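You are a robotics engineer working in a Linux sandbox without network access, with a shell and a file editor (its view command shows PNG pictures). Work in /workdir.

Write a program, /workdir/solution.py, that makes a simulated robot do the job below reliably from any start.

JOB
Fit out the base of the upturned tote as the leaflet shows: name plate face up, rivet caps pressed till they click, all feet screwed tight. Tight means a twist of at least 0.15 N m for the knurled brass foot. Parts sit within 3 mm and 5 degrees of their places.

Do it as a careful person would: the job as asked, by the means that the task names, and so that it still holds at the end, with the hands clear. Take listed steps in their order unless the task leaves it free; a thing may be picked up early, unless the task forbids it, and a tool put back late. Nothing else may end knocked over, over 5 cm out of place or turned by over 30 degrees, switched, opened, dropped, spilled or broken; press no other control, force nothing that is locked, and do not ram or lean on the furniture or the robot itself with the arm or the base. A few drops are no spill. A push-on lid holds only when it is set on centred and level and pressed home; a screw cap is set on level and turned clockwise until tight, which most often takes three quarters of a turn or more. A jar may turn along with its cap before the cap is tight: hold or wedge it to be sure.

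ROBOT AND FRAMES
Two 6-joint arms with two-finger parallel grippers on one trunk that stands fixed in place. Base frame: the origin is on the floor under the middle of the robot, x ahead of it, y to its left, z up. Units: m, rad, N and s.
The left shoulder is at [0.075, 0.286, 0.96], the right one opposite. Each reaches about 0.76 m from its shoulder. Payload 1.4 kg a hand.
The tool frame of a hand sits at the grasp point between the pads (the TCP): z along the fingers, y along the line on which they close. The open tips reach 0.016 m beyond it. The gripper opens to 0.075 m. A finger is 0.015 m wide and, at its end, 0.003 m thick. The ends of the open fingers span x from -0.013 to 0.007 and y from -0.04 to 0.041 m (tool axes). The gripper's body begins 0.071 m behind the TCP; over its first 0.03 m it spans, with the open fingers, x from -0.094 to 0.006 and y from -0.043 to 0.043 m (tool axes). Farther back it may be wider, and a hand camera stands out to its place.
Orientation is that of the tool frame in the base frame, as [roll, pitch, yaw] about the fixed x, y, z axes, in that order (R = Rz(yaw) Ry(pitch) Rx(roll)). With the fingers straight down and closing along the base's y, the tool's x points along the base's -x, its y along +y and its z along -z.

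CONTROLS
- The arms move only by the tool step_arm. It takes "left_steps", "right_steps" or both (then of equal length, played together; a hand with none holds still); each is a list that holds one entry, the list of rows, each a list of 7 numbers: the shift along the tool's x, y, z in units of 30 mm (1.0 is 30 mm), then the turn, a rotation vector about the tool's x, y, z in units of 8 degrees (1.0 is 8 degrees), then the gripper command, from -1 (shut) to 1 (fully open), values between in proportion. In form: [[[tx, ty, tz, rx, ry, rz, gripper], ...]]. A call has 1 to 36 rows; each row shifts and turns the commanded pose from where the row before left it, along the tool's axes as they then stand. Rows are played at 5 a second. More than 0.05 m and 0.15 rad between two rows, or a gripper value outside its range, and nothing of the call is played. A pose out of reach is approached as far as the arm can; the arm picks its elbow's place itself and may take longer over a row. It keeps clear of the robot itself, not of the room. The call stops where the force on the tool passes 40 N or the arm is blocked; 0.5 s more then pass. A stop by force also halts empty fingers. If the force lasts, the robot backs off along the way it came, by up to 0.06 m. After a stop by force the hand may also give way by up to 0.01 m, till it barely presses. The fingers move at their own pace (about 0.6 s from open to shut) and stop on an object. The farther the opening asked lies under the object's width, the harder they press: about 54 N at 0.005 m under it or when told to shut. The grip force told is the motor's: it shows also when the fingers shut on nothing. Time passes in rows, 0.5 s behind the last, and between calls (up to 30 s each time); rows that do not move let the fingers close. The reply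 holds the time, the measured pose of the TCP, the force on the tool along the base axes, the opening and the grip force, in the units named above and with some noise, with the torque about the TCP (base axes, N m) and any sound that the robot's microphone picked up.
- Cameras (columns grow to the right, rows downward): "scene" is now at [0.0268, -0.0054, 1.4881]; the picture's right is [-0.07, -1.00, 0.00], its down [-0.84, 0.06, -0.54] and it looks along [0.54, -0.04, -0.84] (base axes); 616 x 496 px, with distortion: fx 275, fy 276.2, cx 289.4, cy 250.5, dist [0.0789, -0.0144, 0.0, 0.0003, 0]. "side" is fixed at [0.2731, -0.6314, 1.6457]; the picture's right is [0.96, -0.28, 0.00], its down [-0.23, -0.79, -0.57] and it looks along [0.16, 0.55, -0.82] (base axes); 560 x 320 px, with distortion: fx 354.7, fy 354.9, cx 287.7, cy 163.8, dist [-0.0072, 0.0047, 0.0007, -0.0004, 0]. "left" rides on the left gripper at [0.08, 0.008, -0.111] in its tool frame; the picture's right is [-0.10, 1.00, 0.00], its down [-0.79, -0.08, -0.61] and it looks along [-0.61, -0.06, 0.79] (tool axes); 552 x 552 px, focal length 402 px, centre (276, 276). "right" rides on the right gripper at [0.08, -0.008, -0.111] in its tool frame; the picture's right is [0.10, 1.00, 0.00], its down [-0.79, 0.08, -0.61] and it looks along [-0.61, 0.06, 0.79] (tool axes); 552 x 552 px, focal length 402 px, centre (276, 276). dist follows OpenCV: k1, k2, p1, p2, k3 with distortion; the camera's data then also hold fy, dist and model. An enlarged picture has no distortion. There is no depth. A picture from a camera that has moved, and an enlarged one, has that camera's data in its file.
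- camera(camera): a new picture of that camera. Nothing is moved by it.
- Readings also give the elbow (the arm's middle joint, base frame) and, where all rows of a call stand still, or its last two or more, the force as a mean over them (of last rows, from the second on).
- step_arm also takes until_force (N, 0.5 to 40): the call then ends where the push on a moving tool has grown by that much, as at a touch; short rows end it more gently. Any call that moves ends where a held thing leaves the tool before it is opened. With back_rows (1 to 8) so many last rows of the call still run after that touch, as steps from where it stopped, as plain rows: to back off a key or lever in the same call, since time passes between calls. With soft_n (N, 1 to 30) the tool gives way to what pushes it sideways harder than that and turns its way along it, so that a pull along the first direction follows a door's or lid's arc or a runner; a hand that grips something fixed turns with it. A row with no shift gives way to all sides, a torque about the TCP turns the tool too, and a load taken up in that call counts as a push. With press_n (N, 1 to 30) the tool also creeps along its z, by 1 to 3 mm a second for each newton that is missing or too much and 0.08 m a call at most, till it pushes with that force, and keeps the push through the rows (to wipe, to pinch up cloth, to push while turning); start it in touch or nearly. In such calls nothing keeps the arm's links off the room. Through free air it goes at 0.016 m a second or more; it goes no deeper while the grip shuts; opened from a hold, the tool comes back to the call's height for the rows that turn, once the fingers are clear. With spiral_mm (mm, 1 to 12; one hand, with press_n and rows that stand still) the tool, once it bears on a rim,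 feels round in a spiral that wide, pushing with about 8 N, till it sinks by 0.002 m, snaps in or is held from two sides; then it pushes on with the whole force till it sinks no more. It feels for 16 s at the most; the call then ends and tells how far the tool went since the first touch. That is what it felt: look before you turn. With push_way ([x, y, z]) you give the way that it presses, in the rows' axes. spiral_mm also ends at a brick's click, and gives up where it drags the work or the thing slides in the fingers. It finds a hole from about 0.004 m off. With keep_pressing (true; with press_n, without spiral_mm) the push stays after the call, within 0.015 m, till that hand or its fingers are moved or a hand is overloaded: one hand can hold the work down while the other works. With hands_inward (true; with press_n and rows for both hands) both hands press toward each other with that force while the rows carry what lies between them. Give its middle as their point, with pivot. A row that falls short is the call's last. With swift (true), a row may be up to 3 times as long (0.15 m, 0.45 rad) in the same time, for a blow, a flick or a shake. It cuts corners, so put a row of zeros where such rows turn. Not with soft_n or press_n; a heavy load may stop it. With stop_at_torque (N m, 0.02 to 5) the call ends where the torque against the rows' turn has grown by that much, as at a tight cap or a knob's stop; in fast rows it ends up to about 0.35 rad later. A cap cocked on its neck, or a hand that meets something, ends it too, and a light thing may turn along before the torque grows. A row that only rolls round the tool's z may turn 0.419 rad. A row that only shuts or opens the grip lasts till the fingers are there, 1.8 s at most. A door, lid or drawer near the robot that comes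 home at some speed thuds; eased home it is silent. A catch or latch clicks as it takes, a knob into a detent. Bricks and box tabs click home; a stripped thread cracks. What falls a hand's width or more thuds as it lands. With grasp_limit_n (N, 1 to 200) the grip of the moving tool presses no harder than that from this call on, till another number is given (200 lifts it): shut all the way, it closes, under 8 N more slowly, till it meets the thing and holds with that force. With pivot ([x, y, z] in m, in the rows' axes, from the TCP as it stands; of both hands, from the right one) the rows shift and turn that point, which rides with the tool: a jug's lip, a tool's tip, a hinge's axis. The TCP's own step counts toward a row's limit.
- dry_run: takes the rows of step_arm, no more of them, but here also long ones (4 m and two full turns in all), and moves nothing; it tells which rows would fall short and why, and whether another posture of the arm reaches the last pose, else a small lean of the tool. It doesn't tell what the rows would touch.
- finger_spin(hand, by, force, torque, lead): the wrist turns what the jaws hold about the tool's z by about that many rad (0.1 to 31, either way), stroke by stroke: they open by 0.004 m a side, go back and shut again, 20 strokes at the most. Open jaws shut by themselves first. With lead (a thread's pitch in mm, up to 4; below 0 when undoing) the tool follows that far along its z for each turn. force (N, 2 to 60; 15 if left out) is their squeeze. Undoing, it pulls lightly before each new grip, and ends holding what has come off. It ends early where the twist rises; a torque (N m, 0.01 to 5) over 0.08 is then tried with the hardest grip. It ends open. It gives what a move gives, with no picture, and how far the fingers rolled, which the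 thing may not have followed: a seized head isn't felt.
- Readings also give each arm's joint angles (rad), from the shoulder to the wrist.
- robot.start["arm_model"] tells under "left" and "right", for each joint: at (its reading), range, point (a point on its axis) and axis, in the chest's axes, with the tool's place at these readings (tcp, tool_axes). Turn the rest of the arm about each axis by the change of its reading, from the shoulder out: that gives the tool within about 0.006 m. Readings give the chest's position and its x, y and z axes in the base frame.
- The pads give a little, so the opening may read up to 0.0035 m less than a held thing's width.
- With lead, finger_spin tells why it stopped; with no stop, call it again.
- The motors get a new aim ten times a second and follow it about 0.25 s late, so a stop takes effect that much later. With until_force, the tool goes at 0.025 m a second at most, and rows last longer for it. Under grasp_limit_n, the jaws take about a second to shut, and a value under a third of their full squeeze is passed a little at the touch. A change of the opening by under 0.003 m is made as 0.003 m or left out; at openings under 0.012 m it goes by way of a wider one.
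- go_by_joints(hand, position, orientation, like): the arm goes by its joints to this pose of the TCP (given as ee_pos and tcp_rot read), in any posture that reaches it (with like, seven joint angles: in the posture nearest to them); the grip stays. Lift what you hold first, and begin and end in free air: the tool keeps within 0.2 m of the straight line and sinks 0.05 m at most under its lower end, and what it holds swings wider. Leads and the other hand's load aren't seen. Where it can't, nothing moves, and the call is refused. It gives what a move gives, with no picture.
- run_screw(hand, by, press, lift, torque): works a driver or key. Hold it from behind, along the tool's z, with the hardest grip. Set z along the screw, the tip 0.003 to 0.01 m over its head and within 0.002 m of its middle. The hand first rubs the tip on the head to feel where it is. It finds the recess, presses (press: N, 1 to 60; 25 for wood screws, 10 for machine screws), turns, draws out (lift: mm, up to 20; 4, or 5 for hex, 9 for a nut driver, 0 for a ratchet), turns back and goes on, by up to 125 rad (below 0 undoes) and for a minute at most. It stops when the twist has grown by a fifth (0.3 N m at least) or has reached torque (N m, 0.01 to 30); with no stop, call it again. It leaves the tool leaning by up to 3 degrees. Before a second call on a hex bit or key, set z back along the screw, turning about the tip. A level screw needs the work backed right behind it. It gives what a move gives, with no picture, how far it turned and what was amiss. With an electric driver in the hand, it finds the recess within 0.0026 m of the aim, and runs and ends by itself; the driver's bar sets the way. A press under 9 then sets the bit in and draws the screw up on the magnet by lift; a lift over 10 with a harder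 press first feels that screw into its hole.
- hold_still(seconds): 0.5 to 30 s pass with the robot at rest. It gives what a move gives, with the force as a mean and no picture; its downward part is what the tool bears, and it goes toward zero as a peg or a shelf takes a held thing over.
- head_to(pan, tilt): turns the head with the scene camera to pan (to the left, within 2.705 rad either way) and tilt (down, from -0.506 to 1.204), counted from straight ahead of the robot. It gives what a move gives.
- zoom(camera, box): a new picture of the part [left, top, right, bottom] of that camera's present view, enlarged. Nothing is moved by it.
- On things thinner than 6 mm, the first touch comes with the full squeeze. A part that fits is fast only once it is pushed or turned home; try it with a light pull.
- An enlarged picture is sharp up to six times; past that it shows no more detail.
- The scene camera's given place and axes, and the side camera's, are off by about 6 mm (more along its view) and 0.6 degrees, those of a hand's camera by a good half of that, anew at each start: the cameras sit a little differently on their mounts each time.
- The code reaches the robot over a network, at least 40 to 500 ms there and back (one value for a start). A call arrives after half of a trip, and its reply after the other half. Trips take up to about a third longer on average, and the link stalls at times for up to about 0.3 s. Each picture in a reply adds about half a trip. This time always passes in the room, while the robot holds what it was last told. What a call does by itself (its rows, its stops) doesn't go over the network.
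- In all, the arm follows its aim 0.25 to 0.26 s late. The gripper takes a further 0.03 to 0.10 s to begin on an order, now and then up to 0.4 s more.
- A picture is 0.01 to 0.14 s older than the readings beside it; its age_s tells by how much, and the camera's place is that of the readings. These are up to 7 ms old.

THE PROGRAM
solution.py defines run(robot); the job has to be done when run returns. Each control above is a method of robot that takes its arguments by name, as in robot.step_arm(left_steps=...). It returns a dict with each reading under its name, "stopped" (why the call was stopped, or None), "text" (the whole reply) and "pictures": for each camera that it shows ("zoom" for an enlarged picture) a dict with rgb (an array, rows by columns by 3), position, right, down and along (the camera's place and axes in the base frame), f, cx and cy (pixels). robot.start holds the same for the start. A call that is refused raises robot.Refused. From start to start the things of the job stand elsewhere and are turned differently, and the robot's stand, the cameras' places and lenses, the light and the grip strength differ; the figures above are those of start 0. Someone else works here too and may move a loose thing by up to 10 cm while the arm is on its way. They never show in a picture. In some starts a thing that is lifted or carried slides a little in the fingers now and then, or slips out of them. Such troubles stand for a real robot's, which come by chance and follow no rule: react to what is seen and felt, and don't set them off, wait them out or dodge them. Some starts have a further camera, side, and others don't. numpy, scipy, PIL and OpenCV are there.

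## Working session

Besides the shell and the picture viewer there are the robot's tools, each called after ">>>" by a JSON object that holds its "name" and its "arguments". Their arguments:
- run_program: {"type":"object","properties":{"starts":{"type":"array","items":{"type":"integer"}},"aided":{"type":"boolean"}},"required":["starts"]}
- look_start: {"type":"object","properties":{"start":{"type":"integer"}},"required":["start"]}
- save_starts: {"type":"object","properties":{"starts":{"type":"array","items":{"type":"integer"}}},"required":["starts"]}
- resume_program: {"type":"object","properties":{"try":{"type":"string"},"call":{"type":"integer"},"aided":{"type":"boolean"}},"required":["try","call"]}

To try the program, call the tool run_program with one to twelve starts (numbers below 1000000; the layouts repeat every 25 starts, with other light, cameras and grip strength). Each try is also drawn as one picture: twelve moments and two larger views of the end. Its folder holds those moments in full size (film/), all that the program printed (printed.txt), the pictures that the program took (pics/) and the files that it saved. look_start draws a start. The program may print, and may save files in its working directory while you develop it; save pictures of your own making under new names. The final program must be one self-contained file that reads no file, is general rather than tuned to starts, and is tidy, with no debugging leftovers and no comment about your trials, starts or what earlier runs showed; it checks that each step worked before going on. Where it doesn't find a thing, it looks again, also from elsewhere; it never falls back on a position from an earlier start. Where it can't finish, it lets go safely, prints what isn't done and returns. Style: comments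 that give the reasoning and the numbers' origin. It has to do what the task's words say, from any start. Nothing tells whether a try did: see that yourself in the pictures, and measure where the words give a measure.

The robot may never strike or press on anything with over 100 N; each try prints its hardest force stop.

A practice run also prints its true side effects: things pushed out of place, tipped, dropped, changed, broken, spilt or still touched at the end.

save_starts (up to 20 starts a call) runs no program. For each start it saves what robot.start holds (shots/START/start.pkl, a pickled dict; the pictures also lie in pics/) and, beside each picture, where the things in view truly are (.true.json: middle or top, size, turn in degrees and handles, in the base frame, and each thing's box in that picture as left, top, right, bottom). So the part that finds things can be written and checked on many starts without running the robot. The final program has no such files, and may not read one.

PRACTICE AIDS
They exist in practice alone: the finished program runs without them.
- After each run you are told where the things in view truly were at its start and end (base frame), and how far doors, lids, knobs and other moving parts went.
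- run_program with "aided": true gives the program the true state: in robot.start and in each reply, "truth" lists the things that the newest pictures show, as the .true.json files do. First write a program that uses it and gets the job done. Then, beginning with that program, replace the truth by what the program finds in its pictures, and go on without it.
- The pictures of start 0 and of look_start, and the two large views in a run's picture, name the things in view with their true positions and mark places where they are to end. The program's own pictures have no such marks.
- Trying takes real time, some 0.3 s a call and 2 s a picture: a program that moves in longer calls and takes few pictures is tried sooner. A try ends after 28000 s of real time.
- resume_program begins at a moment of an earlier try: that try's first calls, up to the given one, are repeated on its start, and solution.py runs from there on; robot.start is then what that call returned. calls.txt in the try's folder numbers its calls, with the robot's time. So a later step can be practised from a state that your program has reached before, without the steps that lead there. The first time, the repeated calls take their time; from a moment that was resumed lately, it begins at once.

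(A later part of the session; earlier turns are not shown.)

```bash
cd /workdir && cat src/c_view.py src/d_arm.py
```

```text
# ---------------------------------------------------------------------------------------------------------------
# Pictures
# ---------------------------------------------------------------------------------------------------------------
class View:
    """One picture, its camera, and colour maps that shadows hardly change.

    blue   = log(B/R): about -0.9 on leather, -0.55 on wood, 0 on grey things, +0.35 on the board.
    yellow = log(G/R) - 0.42 blue: near 0 on all of those and 0.1 to 0.25 on brass.
    """

    def __init__(self, picture):
        self.rgb = np.asarray(picture["rgb"])
        axes = np.array([picture["right"], picture["down"], picture["along"]], float).T
        self.told = frame(Rotation.from_matrix(axes).as_matrix(), picture["position"])
        self.T = self.told              # replaced by the calibrated pose where there is one
        self.f = float(picture["f"])
        self.focal = vec(self.f, picture.get("fy", self.f))
        self.centre = vec(picture["cx"], picture["cy"]) - 0.5
        self.dist = np.array(picture.get("dist", np.zeros(5)), float)
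        smooth = np.log(cv2.GaussianBlur(self.rgb.astype(np.float32) + 4, (0, 0), 0.7))
        self.light = smooth.mean(2)
        self.blue = smooth[..., 2] - smooth[..., 0]
        self.yellow = smooth[..., 1] - smooth[..., 0] - 0.42 * self.blue
        self.hidden = np.zeros(self.light.shape, np.uint8)

    def pixels(self, X):
        """Pixels of points in the camera's frame."""
        n = X[..., :2] / np.maximum(X[..., 2:], 1e-3)
        if self.dist.any():
            k1, k2, _, _, k3 = self.dist
            r2 = np.minimum((n ** 2).sum(-1, keepdims=True), 3.0)
            n = n * (1 + r2 * (k1 + r2 * (k2 + r2 * k3)))
        return n * self.focal + self.centre

    def project(self, points):
        return self.pixels(apply(inv(self.T), points))

    def rays(self, uv):
        """Directions through pixels, in the camera's frame, scaled to z = 1."""
        n = (np.asarray(uv, float) - self.centre) / self.focal
        if self.dist.any():
            n = cv2.undistortPoints(n.reshape(-1, 1, 2), np.eye(3), self.dist).reshape(n.shape)
        return np.concatenate([n, np.ones_like(n[..., :1])], -1)

    def on_level(self, uv, z):
        """Where the rays through pixels meet the height z."""
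        d = self.rays(uv) @ self.T[:3, :3].T
        return self.T[:3, 3] + d * (z - self.T[2, 3]) / np.minimum(d[..., 2:], -1e-3)

    def sample(self, image, uv):
        """Values of a map at a grid of pixels; NaN outside the picture."""
        uv = uv.astype(np.float32)
        return cv2.remap(image, uv[..., 0], uv[..., 1], cv2.INTER_LINEAR,
                         borderMode=cv2.BORDER_CONSTANT, borderValue=(np.nan,) * 4)


# Middle, direction, outward normal and half length of each side of the seam.
SEAM_SIDES = ([(vec(0, s * STITCH_HALF[1], 0), vec(1, 0, 0), vec(0, s, 0), STITCH_HALF[0]) for s in (1, -1)]
              + [(vec(s * STITCH_HALF[0], 0, 0), vec(0, 1, 0), vec(s, 0, 0), STITCH_HALF[1]) for s in (1, -1)])


def seam_marks(view, C, reach, slant):
    """Points on the tote's seam as rows (side, x/z, y/z). C is the tote's supposed pose in the camera.

    The strip round each side is laid flat and searched, within reach (m) and slant (rad), for a pale ridge that has
    leather on both flanks. That rules out the leaflet's print and the second seam on the tote's wall.
    """
    marks = []
    step = 0.0002 if reach < 0.006 else 0.0005
    for side, (middle, along, out, half) in enumerate(SEAM_SIDES):
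        t = np.arange(-half + 0.004, half - 0.004, 0.001)
        d = np.arange(-1, 1, step / (reach + half * slant + 0.005)) * (reach + half * slant + 0.005)
        uv = view.pixels(apply(C, middle + t[:, None, None] * along + d[None, :, None] * out))
        blue = cv2.blur(view.sample(view.blue, uv), (1, 5))
        near, far = round(0.0024 / step), round(0.0036 / step)
        flanks = np.array([np.roll(blue, k, 1) for k in (near, -near, far, -far)])
        with np.errstate(invalid="ignore"):
            ok = (flanks.max(0) < -0.5) & (np.ptp(flanks, axis=0) < 0.17) & (np.abs(view.sample(view.yellow, uv)) < 0.13)
        ok[:, :far] = ok[:, -far:] = False
        ridge = np.where(ok, np.clip(blue - flanks.max(0) - 0.03, 0, 0.25), 0).astype(np.float32)
        best = (1.2, None, None)        # about 10 mm of clear seam
        for s in np.arange(-slant, slant + 1e-9, step / half):
            shear = np.float32([[1, s * 0.001 / step, s * t[0] / step], [0, 1, 0]])
            score = cv2.warpAffine(ridge, shear, ridge.shape[::-1], flags=cv2.INTER_LINEAR | cv2.WARP_INVERSE_MAP)
            score = score.sum(0) * (np.abs(d) <= reach)
            if score.max() > best[0]:
                best = (score.max(), s, d[score.argmax()])
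        if best[1] is None:
            continue
        off = np.abs(d[None] - best[2] - best[1] * t[:, None])
        whole = (ok | (off > 0.0006)).all(1, keepdims=True)
        level = np.take_along_axis(flanks[:2].mean(0), off.argmin(1)[:, None], 1)
        weight = np.nan_to_num(np.where(whole & (off < 0.0016), np.clip(blue - level - 0.03, 0, None), 0))
        for i in range(0, len(t), 6):
            w = weight[i:i + 6]
            if (w.max(1) > 0.04).sum() >= 4:
                X = apply(C, middle + (along * (w.sum(1) @ t[i:i + 6]) + out * (w.sum(0) @ d)) / w.sum())
                marks.append((side, X[0] / X[2], X[1] / X[2]))
    return np.array(marks).reshape(-1, 3)


def seam_errors(marks, C, f):
    """Pixel distances of the marks from the seam of a tote at C."""
    lines = np.array([np.cross(apply(C, middle), C[:3, :3] @ along) for middle, along, _, _ in SEAM_SIDES])
    lines = (lines / np.linalg.norm(lines[:, :2], axis=1)[:, None])[marks[:, 0].astype(int)]
    return ((lines[:, :2] * marks[:, 1:]).sum(1) + lines[:, 2]) * f


def fit_seam(view, C, rough):
    """The tote's pose in the camera and the information matrix of that pose, or None. C is the guess."""
    stages = [(0.030, 0.2)] * rough + [(0.008, 0.05), (0.002, 0.01)]
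    doubt = vec(0.012, 0.012, 0.012, 0.06, 0.06, 0.06) if rough else vec(0.004, 0.004, 0.002, 0.005, 0.005, 0.02)
    x = np.zeros(6)
    for reach, slant in stages:
        marks = seam_marks(view, C @ nudge(x), reach, slant)
        if len(marks) < 8:
            return None
        x = least_squares(lambda x: np.r_[seam_errors(marks, C @ nudge(x), view.f) / 0.2, x / doubt], x,
                          x_scale=doubt, loss="soft_l1", f_scale=2, max_nfev=30).x
    C = C @ nudge(x)
    marks = marks[np.abs(seam_errors(marks, C, view.f)) < 0.6]
    seen = np.bincount(marks[:, 0].astype(int), minlength=4) >= 3
    marks = marks[seen[marks[:, 0].astype(int)]]
    if seen.sum() < 2:
        return None
    errors = seam_errors(marks, C, view.f)
    J = np.array([seam_errors(marks, nudge(d * 1e-6) @ C, view.f) - errors for d in np.eye(6)]).T / 1e-6
    return C, J.T @ J / 0.2 ** 2, seen


def fingertips(view, M, width):
    """Rays to the corners of both fingertips, or None unless both stand out against leather. M: tool in the camera."""
    rays = []
    for side in (-1, 1):
        u, v = view.pixels(apply(M, TIP_CORNER * (1, side, 1) + (0, side * width / 2, 0))).round().astype(int)
        patch = view.rgb[v - 24:v + 32, u - 28:u + 28, 0].astype(np.float32)
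        patch = cv2.resize(cv2.GaussianBlur(patch, (0, 0), 0.5), None, fx=8, fy=8, interpolation=cv2.INTER_CUBIC)
        grey = cv2.resize(view.blue[v - 24:v + 32, u - 28:u + 28], None, fx=8, fy=8) > -0.35
        dark = patch < 1.35 * np.percentile(patch[grey], 25) + 5 if grey.any() else grey
        _, labels = cv2.connectedComponents(cv2.morphologyEx((grey & dark).astype(np.uint8), cv2.MORPH_OPEN, np.ones((9, 9))))
        if not labels[-1].any():
            return None
        rows, columns = np.nonzero(labels == np.bincount(labels[-1][labels[-1] > 0]).argmax())
        top, middle = rows.min(), int(columns[rows < rows.min() + 16].mean())
        if top < 56 or not 56 < middle < patch.shape[1] - 56 or grey[top - 56:top - 20, middle - 56:middle + 56].any():
            return None
        # The edge lies halfway between the brightness of the finger and that of the leather just beyond it.
        window = patch[top - 32:top + 48, middle - 48:middle + 48]
        rows, columns = np.nonzero(window < (np.median(window[:8]) + np.percentile(window, 5)) / 2)
        tip = vec(middle - 48 + columns[rows < rows.min() + 16].mean() + 0.5, top - 32 + rows.min()) / 8 - 0.5
        rays.append(view.rays(tip + (u - 28, v - 24)))
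    return np.array(rays)


# ---------------------------------------------------------------------------------------------------------------
# Arms: kinematics, and calibration against the tote
# ---------------------------------------------------------------------------------------------------------------
JOINTS = [0, 1, 3, 4, 5, 6]         # the third of the seven readings is a dummy


def adjoint(T):
    """Carries a small motion (shift, turn) from the frame of T into the frame that T is given in."""
    R, p = T[:3, :3], T[:3, 3]
    return np.block([[R, np.cross(p, R.T).T], [np.zeros((3, 3)), R]])


class Arm:
    """One arm. "Read" poses and angles are those of the motors; "true" ones have the calibrated error added.

    The error has 16 terms: six joint offsets, the sag per N m of the three pitch joints, the play of the first joint,
    and six for how the camera sits on the hand.
    """
    PRIOR = np.r_[np.zeros(6), rad([0.03, 0.2, 0.3, -0.12]), np.zeros(6)]
    SPREAD = np.r_[rad([1.0, 1.0, 2.5, 2.5, 2.5, 3.0]), rad([0.08, 0.3, 0.4, 0.04]), 0.004, 0.004, 0.008, rad([0.3] * 3)]

    def __init__(self, start, hand, view):
        model = start["arm_model"][hand]
        chest = frame(np.array(start["chest axes"], float).T, start["chest position"])
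        self.hand = hand
        self.at = np.array(model["at"])[JOINTS]
        self.limits = np.array(model["range"])[JOINTS].T
        self.limits[0, 2] = 0.45        # the elbow is straight at 0.24, and near there it moves wildly for small steps
        self.points = apply(chest, np.array(model["point"])[JOINTS])
        self.axes = np.array([unit(chest[:3, :3] @ a) for a in np.array(model["axis"])[JOINTS]])
        self.tool_at = chest @ frame(Rotation.from_matrix(np.array(model["tool_axes"]).T).as_matrix(), model["tcp"])
        self.base = self.points[0]
        self.error = self.PRIOR.copy()
        self.way = 0.0                  # the way the first joint last turned, which takes up its play
        self.q = None
        self.note(start)
        self.jaw = min(self.width, JAW_OPEN) if start[hand + "_grasp_force"] < 5 else 0.0
        self.mount = inv(self.read) @ view.told
        self.lens = view.f, len(view.rgb)

    def note(self, reply):
        q = np.array(reply[self.hand + "_joint angles"])[JOINTS]
        if self.q is not None:
            self.way = float(np.clip(self.way + (q[0] - self.q[0]) / abs(self.PRIOR[9]), -1, 1))
        self.q = q
        self.read = frame(Rotation.from_euler("xyz", reply[self.hand + "_tcp_rot"]).as_matrix(), reply[self.hand + "_ee_pos"])
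        self.width = reply[self.hand + "_width"]
        self.squeeze = reply[self.hand + "_grasp_force"]
        self.force = np.array(reply.get(self.hand + "_mean force", reply[self.hand + "_wrist_force"]), float)
        self.torque = np.array(reply[self.hand + "_torque"], float)

    def chain(self, q):
        """The tool's pose, and a point and the axis of each joint."""
        R, p = np.eye(3), np.zeros(3)
        points, axes = np.empty((6, 3)), np.empty((6, 3))
        for i in range(6):
            points[i], axes[i] = R @ self.points[i] + p, R @ self.axes[i]
            R = R @ rot(self.axes[i] * (q[i] - self.at[i]))
            p = points[i] - R @ self.points[i]
        return frame(R, p) @ self.tool_at, points, axes

    def error_map(self, q, way):
        """The matrix that turns the first ten error terms into errors of the joint angles."""
        tool, points, axes = self.chain(q)
        masses = [(1.2, (points[1] + points[2]) / 2), (1.0, (points[2] + points[3]) / 2),
                  (1.5, apply(tool, (-0.044, 0, -0.14)))]      # rough; the sag terms take up the scale
        B = np.eye(6, 10)
        for j in (1, 2, 3):
            moment = sum(m * (c - points[j]) for m, c in masses[j - 1:]) * 9.81
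            B[j, 5 + j] = moment[0] * axes[j, 1] - moment[1] * axes[j, 0]
        B[0, 9] = way
        return B

    def true_angles(self, q, way=0.0):
        return q + self.error_map(q, way) @ self.error[:10]

    def true_pose(self, q, way=0.0):
        return self.chain(self.true_angles(q, way))[0]

    @property
    def correction(self):
        """Takes read poses near the present one to true poses."""
        return self.true_pose(self.q, self.way) @ inv(self.chain(self.q)[0])

    @property
    def tool(self):
        return self.correction @ self.read

    @property
    def camera_in_tool(self):
        return self.mount @ nudge(self.error[10:])

    def solve(self, T, seed=None, margin=0.04):
        """Read joint angles that put the tool truly at T, or None if they lie within margin of a joint's end."""
        if seed is None:
            azimuth = np.arctan2(*(T[:3, 3] - 0.2 * T[:3, 2] - self.base)[1::-1])
            seed = vec(azimuth * self.axes[0, 2], 0.6, 1.4, 1.0, np.pi / 2, 0.0)
            tool, _, axes = self.chain(seed)
            own_x = tool[:3, :3].T @ T[:3, 0]
            seed[5] = np.clip(np.arctan2(own_x[1], own_x[0]) * (axes[5] @ tool[:3, 2]), -2, 2)
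        q = np.array(seed, float)
        low, high = self.limits[0] + margin, self.limits[1] - margin
        last = np.inf
        for i in range(30):
            if i < 8:
                offset = self.true_angles(q) - q
            tool, points, axes = self.chain(q + offset)
            miss = np.r_[T[:3, 3] - tool[:3, 3], 0.3 * cv2.Rodrigues(T[:3, :3] @ tool[:3, :3].T)[0].ravel()]
            if norm(miss) < 3e-5:
                return q
            if i > 4 and norm(miss) > 0.93 * last:
                return None
            last = norm(miss)
            J = np.vstack([np.cross(axes, tool[:3, 3] - points).T, 0.3 * axes.T])
            step = np.linalg.solve(J.T @ J + 1e-6 * np.eye(6), J.T @ miss)
            q = np.clip(q + step * min(1.0, 0.5 / np.abs(step).max()), low, high)
        return None


class Calibration:
    """Fits both arms' errors, the scene camera's error and the tote's place to all views of the seam and the fingers.

    The tote is level and its height known, so each view gives the camera's whole pose against it. A view is trusted to
    0.4 mm and 0.1 degrees at best, which is what the error terms leave unexplained.
    """
    SCENE_SPREAD = np.r_[0.005, 0.005, 0.012, rad([0.5] * 3)]
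    UNEXPLAINED = np.diag(np.r_[[0.0004] * 3, rad([0.1] * 3)] ** 2)

    def __init__(self, arms):
        self.arms = arms
        self.scene = np.zeros(6)
        self.places = []                # (x, y, yaw) of the tote: a new entry each time it has been moved
        self.guesses = []
        self.views = []
        self.tips = []

    @property
    def tote(self):
        x, y, yaw = self.places[-1]
        return flat(x, y, TOTE_Z, yaw)

    def new_place(self, T):
        self.places.append(vec(T[0, 3], T[1, 3], heading(T)))
        self.guesses.append(self.places[-1].copy())

    def add_view(self, view, C, information):
        weight = np.linalg.cholesky(np.linalg.inv(np.linalg.inv(information + np.eye(6)) + self.UNEXPLAINED)).T
        self.views.append((view.stance, view.told, len(self.places) - 1, inv(C), weight))

    def camera(self, stance, told):
        """The true pose of a camera, from where it is told to be and its arm's stance (None for the scene camera)."""
        if stance is None:
            return told @ nudge(self.scene)
        arm, B, q, read_back = stance
        return arm.chain(q + B @ arm.error[:10])[0] @ read_back @ told @ nudge(arm.error[10:])

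    def update(self, rounds=3):
        column = {hand: 16 * i for i, hand in enumerate(HANDS)}
        prior = np.concatenate([Arm.PRIOR, Arm.PRIOR, np.zeros(6)] + self.guesses)
        spread = np.concatenate([Arm.SPREAD, Arm.SPREAD, self.SCENE_SPREAD] + [vec(0.02, 0.02, 0.1)] * len(self.places))
        z = np.concatenate([self.arms[hand].error for hand in HANDS] + [self.scene] + self.places)
        for _ in range(rounds):
            rows, misses = [np.diag(1 / spread)], [(z - prior) / spread]
            for stance, told, place, C_back, weight in self.views:
                back = inv(self.camera(stance, told))
                into_camera = adjoint(back)
                x, y, yaw = self.places[place]
                J = np.zeros((6, len(z)))
                J[:, 38 + 3 * place:41 + 3 * place] = into_camera @ np.array(
                    [[1, 0, 0, 0, 0, 0], [0, 1, 0, 0, 0, 0], [y, -x, 0, 0, 0, 1]], float).T
                if stance is None:
                    J[:, 32:38] = -np.eye(6)
                else:
                    arm, B, q, _ = stance
                    _, points, axes = arm.chain(q + B @ arm.error[:10])
                    k = column[arm.hand]
                    J[:, k:k + 10] = -into_camera @ np.vstack([np.cross(points, axes).T, axes.T]) @ B
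                    J[:, k + 10:k + 16] = -np.eye(6)
                miss = weight @ unnudge(back @ flat(x, y, TOTE_Z, yaw) @ C_back)
                trust = 1 / np.sqrt(1 + miss @ miss / 25)       # a view that fits badly counts for little
                rows.append(trust * weight @ J)
                misses.append(trust * miss)
            for arm, width, rays in self.tips:
                for side, ray in zip((-1, 1), rays):
                    X = apply(inv(arm.camera_in_tool), TIP_CORNER * (1, side, 1) + (0, side * width / 2, 0))
                    across = np.c_[np.eye(2), -ray[:2]] / 0.00015
                    J = np.zeros((2, len(z)))
                    J[:, column[arm.hand] + 10:column[arm.hand] + 16] = across @ np.c_[-np.eye(3), np.cross(X, np.eye(3)).T]
                    trust = 1 / np.sqrt(1 + norm(across @ X) ** 2 / 25)
                    rows.append(trust * J)
                    misses.append(trust * across @ X)
            z -= np.linalg.lstsq(np.vstack(rows), np.concatenate(misses), rcond=None)[0]
            for hand in HANDS:
                self.arms[hand].error = z[column[hand]:column[hand] + 16].copy()
            self.scene = z[32:38].copy()
            self.places = list(z[38:].reshape(-1, 3).copy())
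```

```bash
cd /workdir && cat src/e_rig.py src/f_move.py
```

```text
# ---------------------------------------------------------------------------------------------------------------
# The robot's controls
# ---------------------------------------------------------------------------------------------------------------
class Rig:
    """Thin layer over the robot: keeps the arms' readings, turns poses into rows, and gives calibrated views."""

    def __init__(self, robot):
        self.robot = robot
        pictures = {hand: robot.start["pictures"].get(hand) or robot.camera(camera=hand)["pictures"][hand] for hand in HANDS}
        self.arms = {hand: Arm(robot.start, hand, View(pictures[hand])) for hand in HANDS}
        self.calibration = Calibration(self.arms)
        self.reply = robot.start

    def call(self, control, **arguments):
        self.reply = getattr(self.robot, control)(**arguments)
        for arm in self.arms.values():
            if arm.hand + "_ee_pos" in self.reply:
                arm.note(self.reply)
        return self.reply

    def play(self, arm, path, jaws=None, **options):
        """Steps the commanded pose as the path steps from its first pose. Returns why it stopped, or None."""
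        rows = []
        for i in range(1, len(path)):
            step = unnudge(inv(path[i - 1]) @ path[i])
            arm.jaw = arm.jaw if jaws is None else jaws[i - 1]
            rows.append([*map(float, step[:3] / 0.03), *map(float, step[3:] / rad(8)), 2 * float(arm.jaw) / JAW_OPEN - 1])
        for i in range(0, len(rows), 36):
            stopped = self.call("step_arm", **{arm.hand + "_steps": [rows[i:i + 36]]}, **options)["stopped"]
            if stopped:
                return stopped
        return None

    def look(self, camera, box=None):
        if box is None:
            view = View(self.robot.camera(camera=camera)["pictures"][camera])
        else:
            view = View(self.robot.zoom(camera=camera, box=[int(b) for b in box])["pictures"]["zoom"])
        view.stance = None
        if camera in self.arms:
            arm = self.arms[camera]
            view.stance = (arm, arm.error_map(arm.q, arm.way), arm.q, inv(arm.chain(arm.q)[0]))
            view.hidden = finger_mask(view, inv(arm.camera_in_tool), arm.width)
        view.T = self.calibration.camera(view.stance, view.told)
        return view


def line(A, B, step=0.03, turn=0.12):
    """Poses from A to B, both included, with the TCP on a straight line."""
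    shift, spin = B[:3, 3] - A[:3, 3], rotvec(A[:3, :3].T @ B[:3, :3])
    n = max(1, int(np.ceil(max(norm(shift) / step, norm(spin) / turn) - 1e-9)))
    return [frame(A[:3, :3] @ rot(spin * i / n), A[:3, 3] + shift * i / n) for i in range(n + 1)]


# ---------------------------------------------------------------------------------------------------------------
# Free room, and moves through it
# ---------------------------------------------------------------------------------------------------------------
class Trouble(Exception):
    """A step did not come out as it should."""


def attitude(yaw, lean=0.0, tilt=0.0):
    """A hand that points down with its camera behind it as seen along yaw. Lean turns it about the closing line, so
    that the fingers point ahead and the camera sinks; tilt lifts one finger against the other."""
    return rot_z(yaw) @ rot([tilt, 0, 0]) @ rot([0, -lean, 0]) @ DOWN


@functools.lru_cache(maxsize=None)
def hand_hull(width):
    """Balls (x, y, z, radius) on the outside of the hand, in the tool's frame."""
    balls = []
    for side in (-1, 1):
        for z in np.arange(TIP_Z, -0.05, -0.007):
            back = np.interp(z, (-0.047, -0.030, TIP_Z), (-0.085, -0.045, -0.006))
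            thick = np.interp(z, (-0.040, TIP_Z), (0.035, 0.003))
            across = np.linspace(0, thick, 2 + int(thick / 0.015))
            balls += [(x, side * (width / 2 + y), z, 0) for x in (back, 0.007) for y in across]
            balls += [(x, side * (width / 2 + y), z, 0) for x in np.arange(-0.001, back, -0.014) for y in (0, thick)]
        rail = max(0.050, width / 2 + 0.035)
        balls += [(x, side * y, z, 0) for x, z in ((-0.094, -0.055), (-0.094, -0.085), (0.006, -0.055), (0.006, -0.085))
                  for y in np.linspace(0.006, rail, 5)]
        balls += [(x, side * rail, z, 0) for x in np.linspace(-0.077, -0.011, 5) for z in (-0.055, -0.085)]
    balls += [(-0.044, 0, z, 0.034) for z in (-0.10, -0.13)]
    balls += [(0.083, 0, -0.113, 0.023), (0.05, 0, -0.113, 0.010), (0.02, 0, -0.113, 0.010)]     # camera and its rod
    return np.array(balls)


def arm_hull(arm, q, width, load=(), caution=0.0):
    """Balls round the hand, what it carries (balls in the tool's frame), the wrist and the forearm.

    The fingertips are placed by sight, so errors grow with the distance from them: the balls grow by caution times that.
    """
    tool, joints, _ = arm.chain(arm.true_angles(q))
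    hand = np.vstack([hand_hull(round(width, 3)), *load])
    links = [joints[4], joints[5]] + [joints[3] + (joints[2] - joints[3]) * t for t in np.linspace(0, 1, 5)]
    from_tips = np.r_[np.minimum(TIP_Z - hand[:, 2], 0.12), [0.12] * len(links)]
    radii = np.r_[hand[:, 3], [0.048] * len(links)] + caution * from_tips
    return np.c_[np.vstack([apply(tool, hand[:, :3]), links]), radii]


def box(T, half, low, high):
    """An upright box round the level frame T, from the height low to high, as (frame's inverse, half sizes)."""
    return inv(flat(T[0, 3], T[1, 3], (low + high) / 2, heading(T))), vec(half[0], half[1], (high - low) / 2)


def gap(balls, boxes):
    """The least distance between balls and boxes; below zero where they overlap."""
    frames, halves = np.array([b[0] for b in boxes]), np.array([b[1] for b in boxes])
    beyond = np.abs(balls[:, :3] @ frames[:, :3, :3].transpose(0, 2, 1) + frames[:, None, :3, 3]) - halves[:, None]
    distance = np.sqrt((np.maximum(beyond, 0) ** 2).sum(2)) + np.minimum(beyond.max(2), 0)
    return float((distance - balls[:, 3]).min())


# The robot's own deck, and side walls that keep the arms over the bench.
FENCE = [box(flat(-0.06, 0, 0, 0), (0.20, 0.45), 0.5, 0.91),
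         box(flat(0.4, 0.76, 0, 0), (1.0, 0.2), 0.5, 1.6), box(flat(0.4, -0.92, 0, 0), (1.0, 0.2), 0.5, 1.6)]


def raised(arm, q, height):
    """Joint angles with the TCP straight over its place at q, the hand leaning outward as far as reach demands."""
    T = arm.true_pose(q)
    if T[2, 3] >= height:
        return q
    outward = np.cross(unit((T[:3, 3] - arm.base) * (1, 1, 0)), UP)
    for lean in rad(np.arange(0, 50, 6)):
        found = arm.solve(frame(rot(outward * lean) @ T[:3, :3], (T[0, 3], T[1, 3], height)), q)
        if found is not None:
            return found
    return None


def joint_path(stations):
    """Even joint steps through the stations, small enough for one row each."""
    path = [stations[0]]
    for a, b in zip(stations, stations[1:]):
        d = np.abs(b - a)
        n = int(np.ceil(max((d @ (0.6, 0.6, 0.45, 0.25, 0.2, 0.05)) / 0.045, (d[[0, 4, 5]].sum() + abs(sum((b - a)[1:4]))) / 0.13)))
        path += [a + (b - a) * i / n for i in range(1, n + 1)]
    return path


def plan_route(arm, goal, boxes, width, load=()):
    """The lowest joint path to the goal that keeps 25 mm clear (near its ends: as clear as they are), or None."""
    ends = [(arm.true_pose(q)[:3, 3], gap(arm_hull(arm, q, width, load), boxes)) for q in (arm.q, goal)]

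    def free(q):
        tcp = arm.true_pose(q)[:3, 3]
        wanted = min([0.025] + [room - 0.003 + 0.1 * norm(tcp - end) for end, room in ends])
        return gap(arm_hull(arm, q, width, load), boxes) >= wanted

    for height in (0.0, 0.80, 0.84, 0.92, 0.95, 0.98, 1.01, 1.05):
        over = [raised(arm, q, height) for q in (arm.q, goal)]
        if over[0] is None or over[1] is None:
            continue
        halfway = [raised(arm, q, (end[2] + height) / 2) for q, (end, _) in zip((arm.q, goal), ends)]
        stations = [q for q in (arm.q, halfway[0], over[0], over[1], halfway[1], goal) if q is not None]
        path = joint_path(stations)
        if all(free(q) for q in path[1:-1]):
            return path
    return None
```

```bash
cd /workdir && cat src/g_parts.py src/h_bench.py
```

```text
# ---------------------------------------------------------------------------------------------------------------
# The parts, and fitting their outlines to pictures
# ---------------------------------------------------------------------------------------------------------------
def ring(radius, z, x=0.0, y=0.0, n=32):
    angles = np.arange(n) * 2 * np.pi / n
    return np.c_[x + radius * np.cos(angles), y + radius * np.sin(angles), np.full(n, z)]


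class Kind:
    """A kind of part. Its frame lies in the middle of its underside, with x along its length."""

    def __init__(self, name, corners, rims, colour, spread, holes=()):
        self.name = name
        self.corners = np.vstack(corners)       # their convex hull is the part's shape
        self.half, self.height = self.corners[:, :2].max(0), self.corners[:, 2].max()
        self.band = self.corners[self.corners[:, 1] > self.half[1] - 1e-6, 2].max()    # height of its straight side
        self.rims = rims                        # circles (radius, z, x) that show while their face is toward the camera
        self.colour, self.spread = vec(*colour), vec(*spread)   # of (blue, yellow)
        self.holes = [vec(x, 0, 0) for x in holes]
        self.round = not holes

    def likeness(self, blue, yellow):
        d = (np.stack([blue, yellow], -1) - self.colour) / self.spread
        return 1 / (1 + (d ** 2).sum(-1) ** 2)


def slab(length, width, thickness, corner):
    return [ring(corner, z, sx * (length / 2 - corner), sy * (width / 2 - corner), 16)
            for sx in (-1, 1) for sy in (-1, 1) for z in (0, thickness)]


def turned(*profile):
    return [ring(radius, z, n=48) for radius, z in profile]


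FOOT = Kind("foot", turned((0.011, 0), (0.011, 0.0097), (0.0092, 0.013), (0.0054, 0.0157)), [(0.004, 0, 0), (0.0108, 0, 0)],
            (-1.0, 0.19), (0.75, 0.14))
CAP = Kind("cap", turned((0.007, 0), (0.007, 0.0077), (0.005, 0.010)), [(0.005, 0.010, 0), (0.0037, 0, 0), (0.007, 0, 0)],
           (0.0, 0.0), (0.2, 0.07))
STUD = Kind("stud", turned((0.003, 0), (0.003, 0.0112), (0.002, 0.0128)), [(0.002, 0.0128, 0)], (0, 0), (1, 1))
POST = Kind("post", turned((0.0025, 0), (0.0025, 0.0074), (0.0016, 0.0091)), [(0.0016, 0.0091, 0)], (0, 0), (1, 1))
PLATE = Kind("plate", slab(0.082, 0.024, 0.003, 0.005), [(0.0033, z, x) for x in (0.031, -0.031) for z in (0, 0.003)],
             (-0.9, 0.17), (0.55, 0.11), (0.031, -0.031))
RUNNER = Kind("runner", slab(0.204, 0.026, 0.005, 0.008), [(0.0037, z, x) for x in (0.086, -0.086) for z in (0, 0.005)],
              (-0.42, -0.11), (0.3, 0.07), (0.086, -0.086))


def finger_mask(view, M, width):
    """The pixels that the fingers and their rail hide. M: the tool in the camera."""
    mask = np.zeros(view.light.shape, np.uint8)
    balls = hand_hull(round(width, 3))
    solid = balls[(balls[:, 3] == 0) & (balls[:, 2] > -0.06), :3]
    for block in (solid[(solid[:, 1] > 0) & (solid[:, 2] > -0.05)], solid[(solid[:, 1] < 0) & (solid[:, 2] > -0.05)],
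                  solid[solid[:, 2] < -0.05]):
        cv2.fillConvexPoly(mask, cv2.convexHull(view.pixels(apply(M, block)).round().astype(np.int32)), 1)
    return cv2.dilate(mask, np.ones((int(view.f / 130) * 2 + 1,) * 2))


def outline(kind, view, C):
    """Points (part's frame) on the part's outline and round its holes, and the way out of the part in the picture."""
    loops = [kind.corners[cv2.convexHull(view.pixels(apply(C, kind.corners)).astype(np.float32), returnPoints=False)[:, 0]]]
    eye = inv(C)[:3, 3]
    loops += [ring(radius, z, x, n=48) for radius, z, x in kind.rims if unit(eye - (x, 0, z))[2] * (1 if z else -1) > 0.1]
    points, normals, rims = [], [], []
    for i, loop in enumerate(loops):
        loop = np.vstack([loop, loop[:1]])
        uv = view.pixels(apply(C, loop))
        steps = np.diff(uv, axis=0)
        length = np.r_[0, np.cumsum(np.linalg.norm(steps, axis=1) + 1e-9)]
        at = (np.arange(n := (24 if i else 48) if kind.round else (12 if i else 120)) + 0.5) / n * length[-1]
        k = np.searchsorted(length, at) - 1
        t = ((at - length[k]) / np.diff(length)[k])[:, None]
        depth = apply(C, loop)[:, 2:]
        t = t * depth[k] / (t * depth[k] + (1 - t) * depth[k + 1])      # even in the picture, not on the part
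        across = steps[k, ::-1] * (1, -1) / np.diff(length)[k, None]
        outward = np.sign(((uv[k] - uv.mean(0)) * across).sum(1, keepdims=True)) * (-1 if i else 1)
        points.append(loop[k] * (1 - t) + loop[k + 1] * t)
        normals.append(across * outward)
        rims.append(np.full(n, i > 0))
    return np.vstack(points), np.vstack(normals), np.concatenate(rims)


def edge_profiles(kind, view, uv, normals, rims, offsets):
    """How much each place along each normal looks like the part's edge; NaN where it is hidden."""
    grid = uv[:, None] + offsets[None, :, None] * normals[:, None]
    blur = max(1.0, view.f / 800)
    at = {d: [view.sample(image, grid + d * blur * normals[:, None]) for image in (view.blue, view.yellow, view.light)]
          for d in (-2, -0.7, 0.7, 2)}
    change = np.sqrt(sum((w * (a - b)) ** 2 for w, a, b in zip((1, 3, 1 if kind.round else 0.4), at[-0.7], at[0.7])))
    if not kind.round:                  # the round parts mirror their surroundings, so any sharp edge may be theirs
        leaving = kind.likeness(*at[-2][:2]) - kind.likeness(*at[2][:2])
        change *= np.clip(np.where(rims[:, None], np.maximum(leaving, 2 * (at[-2][2] - at[2][2])), leaving), 0, 1)
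    return change + view.sample(np.where(view.hidden, np.nan, 0).astype(np.float32), grid)


def fit_outline(kind, view, T, covariance, reach):
    """Fits a part near the pose T, searching reach (m) to each side of its outline. Returns the pose, its covariance
    and the share of the visible outline that was found where it should be.

    A seventh unknown lets all edges lie up to 0.04 mm too far out or in, so that size is not trusted blindly for depth.
    """
    C0 = inv(view.T) @ T
    root = np.diag(np.full(7, 0.00004))
    root[:6, :6] = np.linalg.cholesky(covariance + 1e-14 * np.eye(6))
    u = np.zeros(7)
    for stage, window in enumerate((reach, 0.0015, 0.0008, 0.0005)):
        C = C0 @ nudge(root @ u)
        points, normals, rims = outline(kind, view, C)
        uv, scale = view.pixels(apply(C, points)), view.f / max(C[2, 3], 0.05)
        window = max(window * scale, 2.0)
        offsets = np.linspace(-1.5, 1.5, 61) * window
        profiles = edge_profiles(kind, view, uv, normals, rims, offsets)
        shown = np.isfinite(profiles[:, 27:34]).all(1)
        profiles, expected = np.nan_to_num(profiles), np.zeros(len(uv))
        if stage == 0:                  # first the shift in the picture that suits the whole outline best
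            shifts = np.array(list(itertools.product(np.linspace(-window, window, 31), repeat=2)))
            index = np.round(shifts @ normals.T / window * 20 + 30).astype(int)
            soft = np.sqrt(cv2.GaussianBlur(profiles, (7, 1), 0))
            expected = normals @ shifts[soft[np.arange(len(uv)), index].sum(1).argmax()]
            window = max(0.4 * window, 2.0)
        weighted = profiles * np.exp(-0.5 * ((offsets - expected[:, None]) / window) ** 2)
        near_peak = np.abs(offsets - offsets[weighted.argmax(1), None])
        crest = np.where(near_peak < max(1.5, view.f / 600, 1.1 * (offsets[1] - offsets[0])), profiles, 0) ** 2
        found = (weighted.max(1) > 0.02) & shown
        if found.sum() < 10:
            return T, covariance, 0.0
        edges = uv + normals * (crest @ offsets / (crest.sum(1) + 1e-12))[:, None]

        def misses(u):
            return ((view.pixels(apply(C0 @ nudge(root @ u), points)) - edges) * normals).sum(1) + root[6] @ u * scale

        J = np.array([misses(u + 0.01 * d) - misses(u) for d in np.eye(7)]).T / 0.01
        for _ in range(6):              # Gauss-Newton with Cauchy weights; four neighbouring points count as one
            miss = misses(u)
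            noise = max(0.0001 * scale, 0.3, np.median(np.abs(miss[found])))
            weights = found / (noise ** 2 + miss ** 2) / 4
            information = J.T @ (J * weights[:, None]) + np.eye(7)
            u = u - np.linalg.solve(information, J.T @ (weights * miss) + u)
    share = (found & (np.abs(misses(u)) < max(0.0004 * scale, 0.7))).sum() / max(shown.sum(), len(uv) / 3)
    return T @ nudge(root @ u), (root @ np.linalg.inv(information) @ root.T)[:6, :6], float(share)


class Thing:
    """A part, or the tote: its pose T, and the covariance of a small motion in its own axes."""

    def __init__(self, kind, T, *doubt):
        self.kind, self.T, self.covariance = kind, T, np.zeros((6, 6))
        self.loosen(*doubt)

    def loosen(self, shift=0.0, height=0.0, tilt=0.0, spin=0.0):
        """Adds doubt: level shift, height, tilt, and spin about the vertical."""
        R = np.kron(np.eye(2), self.T[:3, :3])
        self.covariance = self.covariance + R.T @ np.diag(vec(shift, shift, height, tilt, tilt, spin) ** 2 + 1e-12) @ R

    def refine(self, view, reach, least=0.6, feature=None):
        """Takes in a picture of the thing, or of a feature (kind, pose) on it, if enough of the outline fits."""
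        kind, at = feature or (self.kind, np.eye(4))
        into, back = adjoint(inv(at)), adjoint(at)
        T, covariance, share = fit_outline(kind, view, self.T @ at, into @ self.covariance @ into.T, reach)
        if share >= least:
            self.T, self.covariance = T @ inv(at), back @ covariance @ back.T
        return share >= least

    @property
    def tilt(self):
        return float(np.arccos(np.clip(self.T[2, 2], -1, 1)))

    @property
    def middle(self):
        return apply(self.T, (0, 0, self.kind.band / 2))


# ---------------------------------------------------------------------------------------------------------------
# What stands where, and which grips and stances there are
# ---------------------------------------------------------------------------------------------------------------
def box_round(kind, T, margin=0.002):
    """The upright box round a part."""
    level = flat(0, 0, 0, heading(T))
    corners = apply(inv(level) @ T, kind.corners)
    low, high = corners.min(0), corners.max(0)
    return box(level @ frame(p=(low + high) / 2), (high - low)[:2] / 2 + margin, low[2] - 0.01, high[2] + margin / 2)


def balls_round(kind, T):
    """Balls that cover a part."""
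    reach = kind.half[0] - kind.half[1]
    centres = [(x, 0, kind.height / 2) for x in np.linspace(-reach, reach, 1 + int(reach / 0.008))]
    return np.c_[apply(T, centres), np.full(len(centres), kind.half[1] + 0.001)]


class Bench:
    def __init__(self):
        self.board = None               # level frame, x along the board's length
        self.tote = None                # a Thing
        self.fixed = []                 # boxes of the slats and the leaflet
        self.loose = []                 # Things
        self.fitted = []                # (kind, pose on the tote)

    def inside_board(self, p):
        """How far a point lies inside the board's edge."""
        return float((BOARD_HALF - np.abs(apply(inv(self.board), p)[:2])).min())

    def pins(self):
        return [(STUD, frame(p=p)) for p in STUDS] + [(POST, frame(p=p)) for p in POSTS]

    def landmarks(self):
        """The round things on the tote: its bare pins, and the caps and feet on the others."""
        covers = [(kind, at) for kind, at in self.fitted if kind.round]
        return covers + [pin for pin in self.pins() if all(norm((pin[1] - at)[:2, 3]) > 0.01 for _, at in covers)]

    def tote_boxes(self, T):
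        return ([box(T, PLINTH_HALF + 0.002, 0.7, 0.78), box(T, TOTE_HALF + (0.002, 0.004), 0.7, T[2, 3])]
                + [box_round(kind, T @ at, 0.001) for kind, at in self.pins() + self.fitted])

    def boxes(self, without=None, tote=None):
        return (FENCE + self.fixed + self.tote_boxes(self.tote.T if tote is None else tote)
                + [box(flat(0.5, 0, 0, 0), (1, 1), 0.5, TABLE_Z), box(self.board, BOARD_HALF, 0.5, BOARD_Z)]
                + [box_round(part.kind, part.T) for part in self.loose if part is not without])


HOVER = 0.028                           # every grip and every placing is come down to from this much higher
CLEAR = 0.005                           # between each open finger and the part
LEANS = rad(np.arange(-30, 46, 5))      # beyond these the finger rail or the camera would touch what the part lies on
YAWS = rad(np.arange(-180, 180, 10))


def opening(kind):
    return 2 * (kind.half[1] + CLEAR)


def lean_cost(lean):
    """Leaning costs a little, and more once the camera's view gets too flat to show distance well."""
    return 0.3 * abs(lean) + 4 * max(0.0, lean - rad(25)) ** 2 + 4 * max(0.0, -lean - rad(20)) ** 2


def lean_in_hand(H):
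    """The lean that the hand must have for a part that lies at H in it to be upright."""
    return float(np.arctan2(-H[0, 2], -H[2, 2]))


def lowest(kind, T):
    return float(apply(T, kind.corners)[:, 2].min())


def round_grip(kind, T, R):
    """Where a hand turned as R grips a round part at T: with the part's straight side as far inside the pads as can be,
    while the fingertips stay 1.5 mm off the floor and would not keep the part from being stood on its underside."""
    middle = apply(T, (0, 0, kind.band / 2))
    x, deep = np.meshgrid(np.arange(-0.005, 0.0061, 0.00025), np.arange(0.0005, 0.0051, 0.00025))
    limits = [(-R[2], middle[2] - lowest(kind, T) - 0.0015)]
    if -0.4 < T[2, 2] < 0.9:
        limits.append((-R.T @ T[:3, 2], kind.band / 2 + 0.0015))
    beyond = np.max([(side - x) * down[0] + deep * down[2] - room for down, room in limits for side in (-0.006, 0.007)], 0)
    best = np.argmax(np.minimum(0.007 - x, x + 0.006) * deep - np.maximum(beyond, 0))
    return frame(R, middle - R @ vec(x.flat[best], 0, TIP_Z - deep.flat[best]))


def slab_grip(kind, R, offset, under):
    """The tool in the frame of a plate or runner: its higher fingertip reaches that far under the underside."""
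    corner = vec(np.interp(-R[2, 0], (-0.25, 0.25), (-0.006, 0.007)), 0, TIP_Z)
    dip = min((R @ vec(x, 0, TIP_Z))[2] for x in (-0.006, 0.007))
    p = vec(offset, 0, 0) - R @ corner
    return frame(R, (p[0], p[1], -under - dip - kind.half[1] * abs(R[2, 1])))


def strain(arm, P, width, boxes):
    """The cost of working at the tool pose P, come down to from above: infinite if out of reach or room, else it grows
    with a nearly straight elbow, a joint near its end, and things close by."""
    q = arm.solve(P, margin=0.06)
    if q is None or gap(arm_hull(arm, q, width, caution=0.06), boxes) < 0:
        return np.inf
    over = arm.solve(shifted(P, HOVER * UP), q)
    if over is None:
        return np.inf
    to_end = np.minimum(q - arm.limits[0], arm.limits[1] - q)[[3, 4, 5]].min()
    return (1.5 * max(0.0, 0.95 - min(q[2], over[2])) + 2 * max(0.0, 0.25 - to_end)
            + 0.4 * (gap(arm_hull(arm, q, width, caution=0.15), boxes) < 0))


def cheapest(options, cost):
    """(total cost, option) of the best of the options (own cost, option), or (inf, None)."""
    best = (np.inf, None)
    for own, option in sorted(options, key=lambda entry: entry[0]):
        if own >= best[0]:
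            break
        total = own + cost(*option)
        if total < best[0]:
            best = (total, option)
    return best


def on_floor(kind, P, floor):
    """The tool pose P, raised if need be for the open fingertips to stay 1 mm over the floor; and by how much."""
    reach = opening(kind) / 2 + 0.003
    short = max(0.0, floor + 0.001 - apply(P, [(x, y, TIP_Z) for x in (-0.006, 0.007) for y in (-reach, reach)])[:, 2].min())
    return shifted(P, short * UP), short


def seat_stance(arm, kind, H, seat, tote, boxes):
    """(cost, pose on the tote) for setting a part that lies at H in the hand onto its seat, turned as is easiest."""
    if abs(lean_in_hand(H)) > rad(48):
        return np.inf, None
    turns = YAWS if kind.round else (0.0, np.pi)
    rolls = (0.0,) if kind.round else rad([0, -5, 5])       # the holes are wide enough for a slab to go on a little askew

    def cost(S):
        P, short = on_floor(kind, tote @ S @ inv(H), tote[2, 3])
        return np.inf if short > 0.0065 else 60 * short + strain(arm, P, opening(kind), boxes)

    total, option = cheapest([(3 * abs(roll), (seat @ frame(rot_z(turn) @ rot([roll, 0, 0])),))
                              for turn in turns for roll in rolls], cost)
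    return total + lean_cost(lean_in_hand(H)), option and option[0]


def grips(kind, T):
    """(cost, grip) of the ways to take a part that lies at T. A grip gives the tool's pose for the part's pose."""
    if kind.round:
        for yaw, lean in itertools.product(YAWS, LEANS):
            R = attitude(yaw, lean)
            askew = abs(R[:, 1] @ T[:3, 2])         # the pads want the part's axis square to their closing line
            if askew < 0.1 or abs(T[2, 2]) > 0.7:
                yield lean_cost(lean) + 2 * askew, functools.partial(round_grip, kind, R=R)
        return
    under = np.clip(lowest(kind, T) - BOARD_Z - 0.0007, -0.0007, 0.001)
    for back, lean, tilt in itertools.product((0, np.pi), LEANS, rad([0, -5, 5, -10, 10] if under > 0 else [0])):
        for offset in (0.0, 0.03, -0.03, 0.07, -0.07) if kind is RUNNER else (0.0,):
            G = slab_grip(kind, attitude(back, lean, tilt), offset, under)
            yield lean_cost(lean) + 4 * abs(tilt) + 150 * offset ** 2, lambda T, G=G: T @ G


def plan_grip(arms, kind, T, boxes_for, onward):
    """(cost, (arm, grip)) of the best way to take a part; onward(arm, H) is the cost of going on from there."""
    def cost(arm, grip):
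        P = grip(T)
        own = strain(arm, P, opening(kind), boxes_for[arm])
        return own + onward(arm, inv(P) @ T) if np.isfinite(own) else own

    near = [arm for arm in arms if norm((T[:3, 3] - arm.base)[:2]) < 0.67 + kind.half[0]]
    return cheapest([(own, (arm, grip)) for own, grip in grips(kind, T) for arm in near], cost)
```

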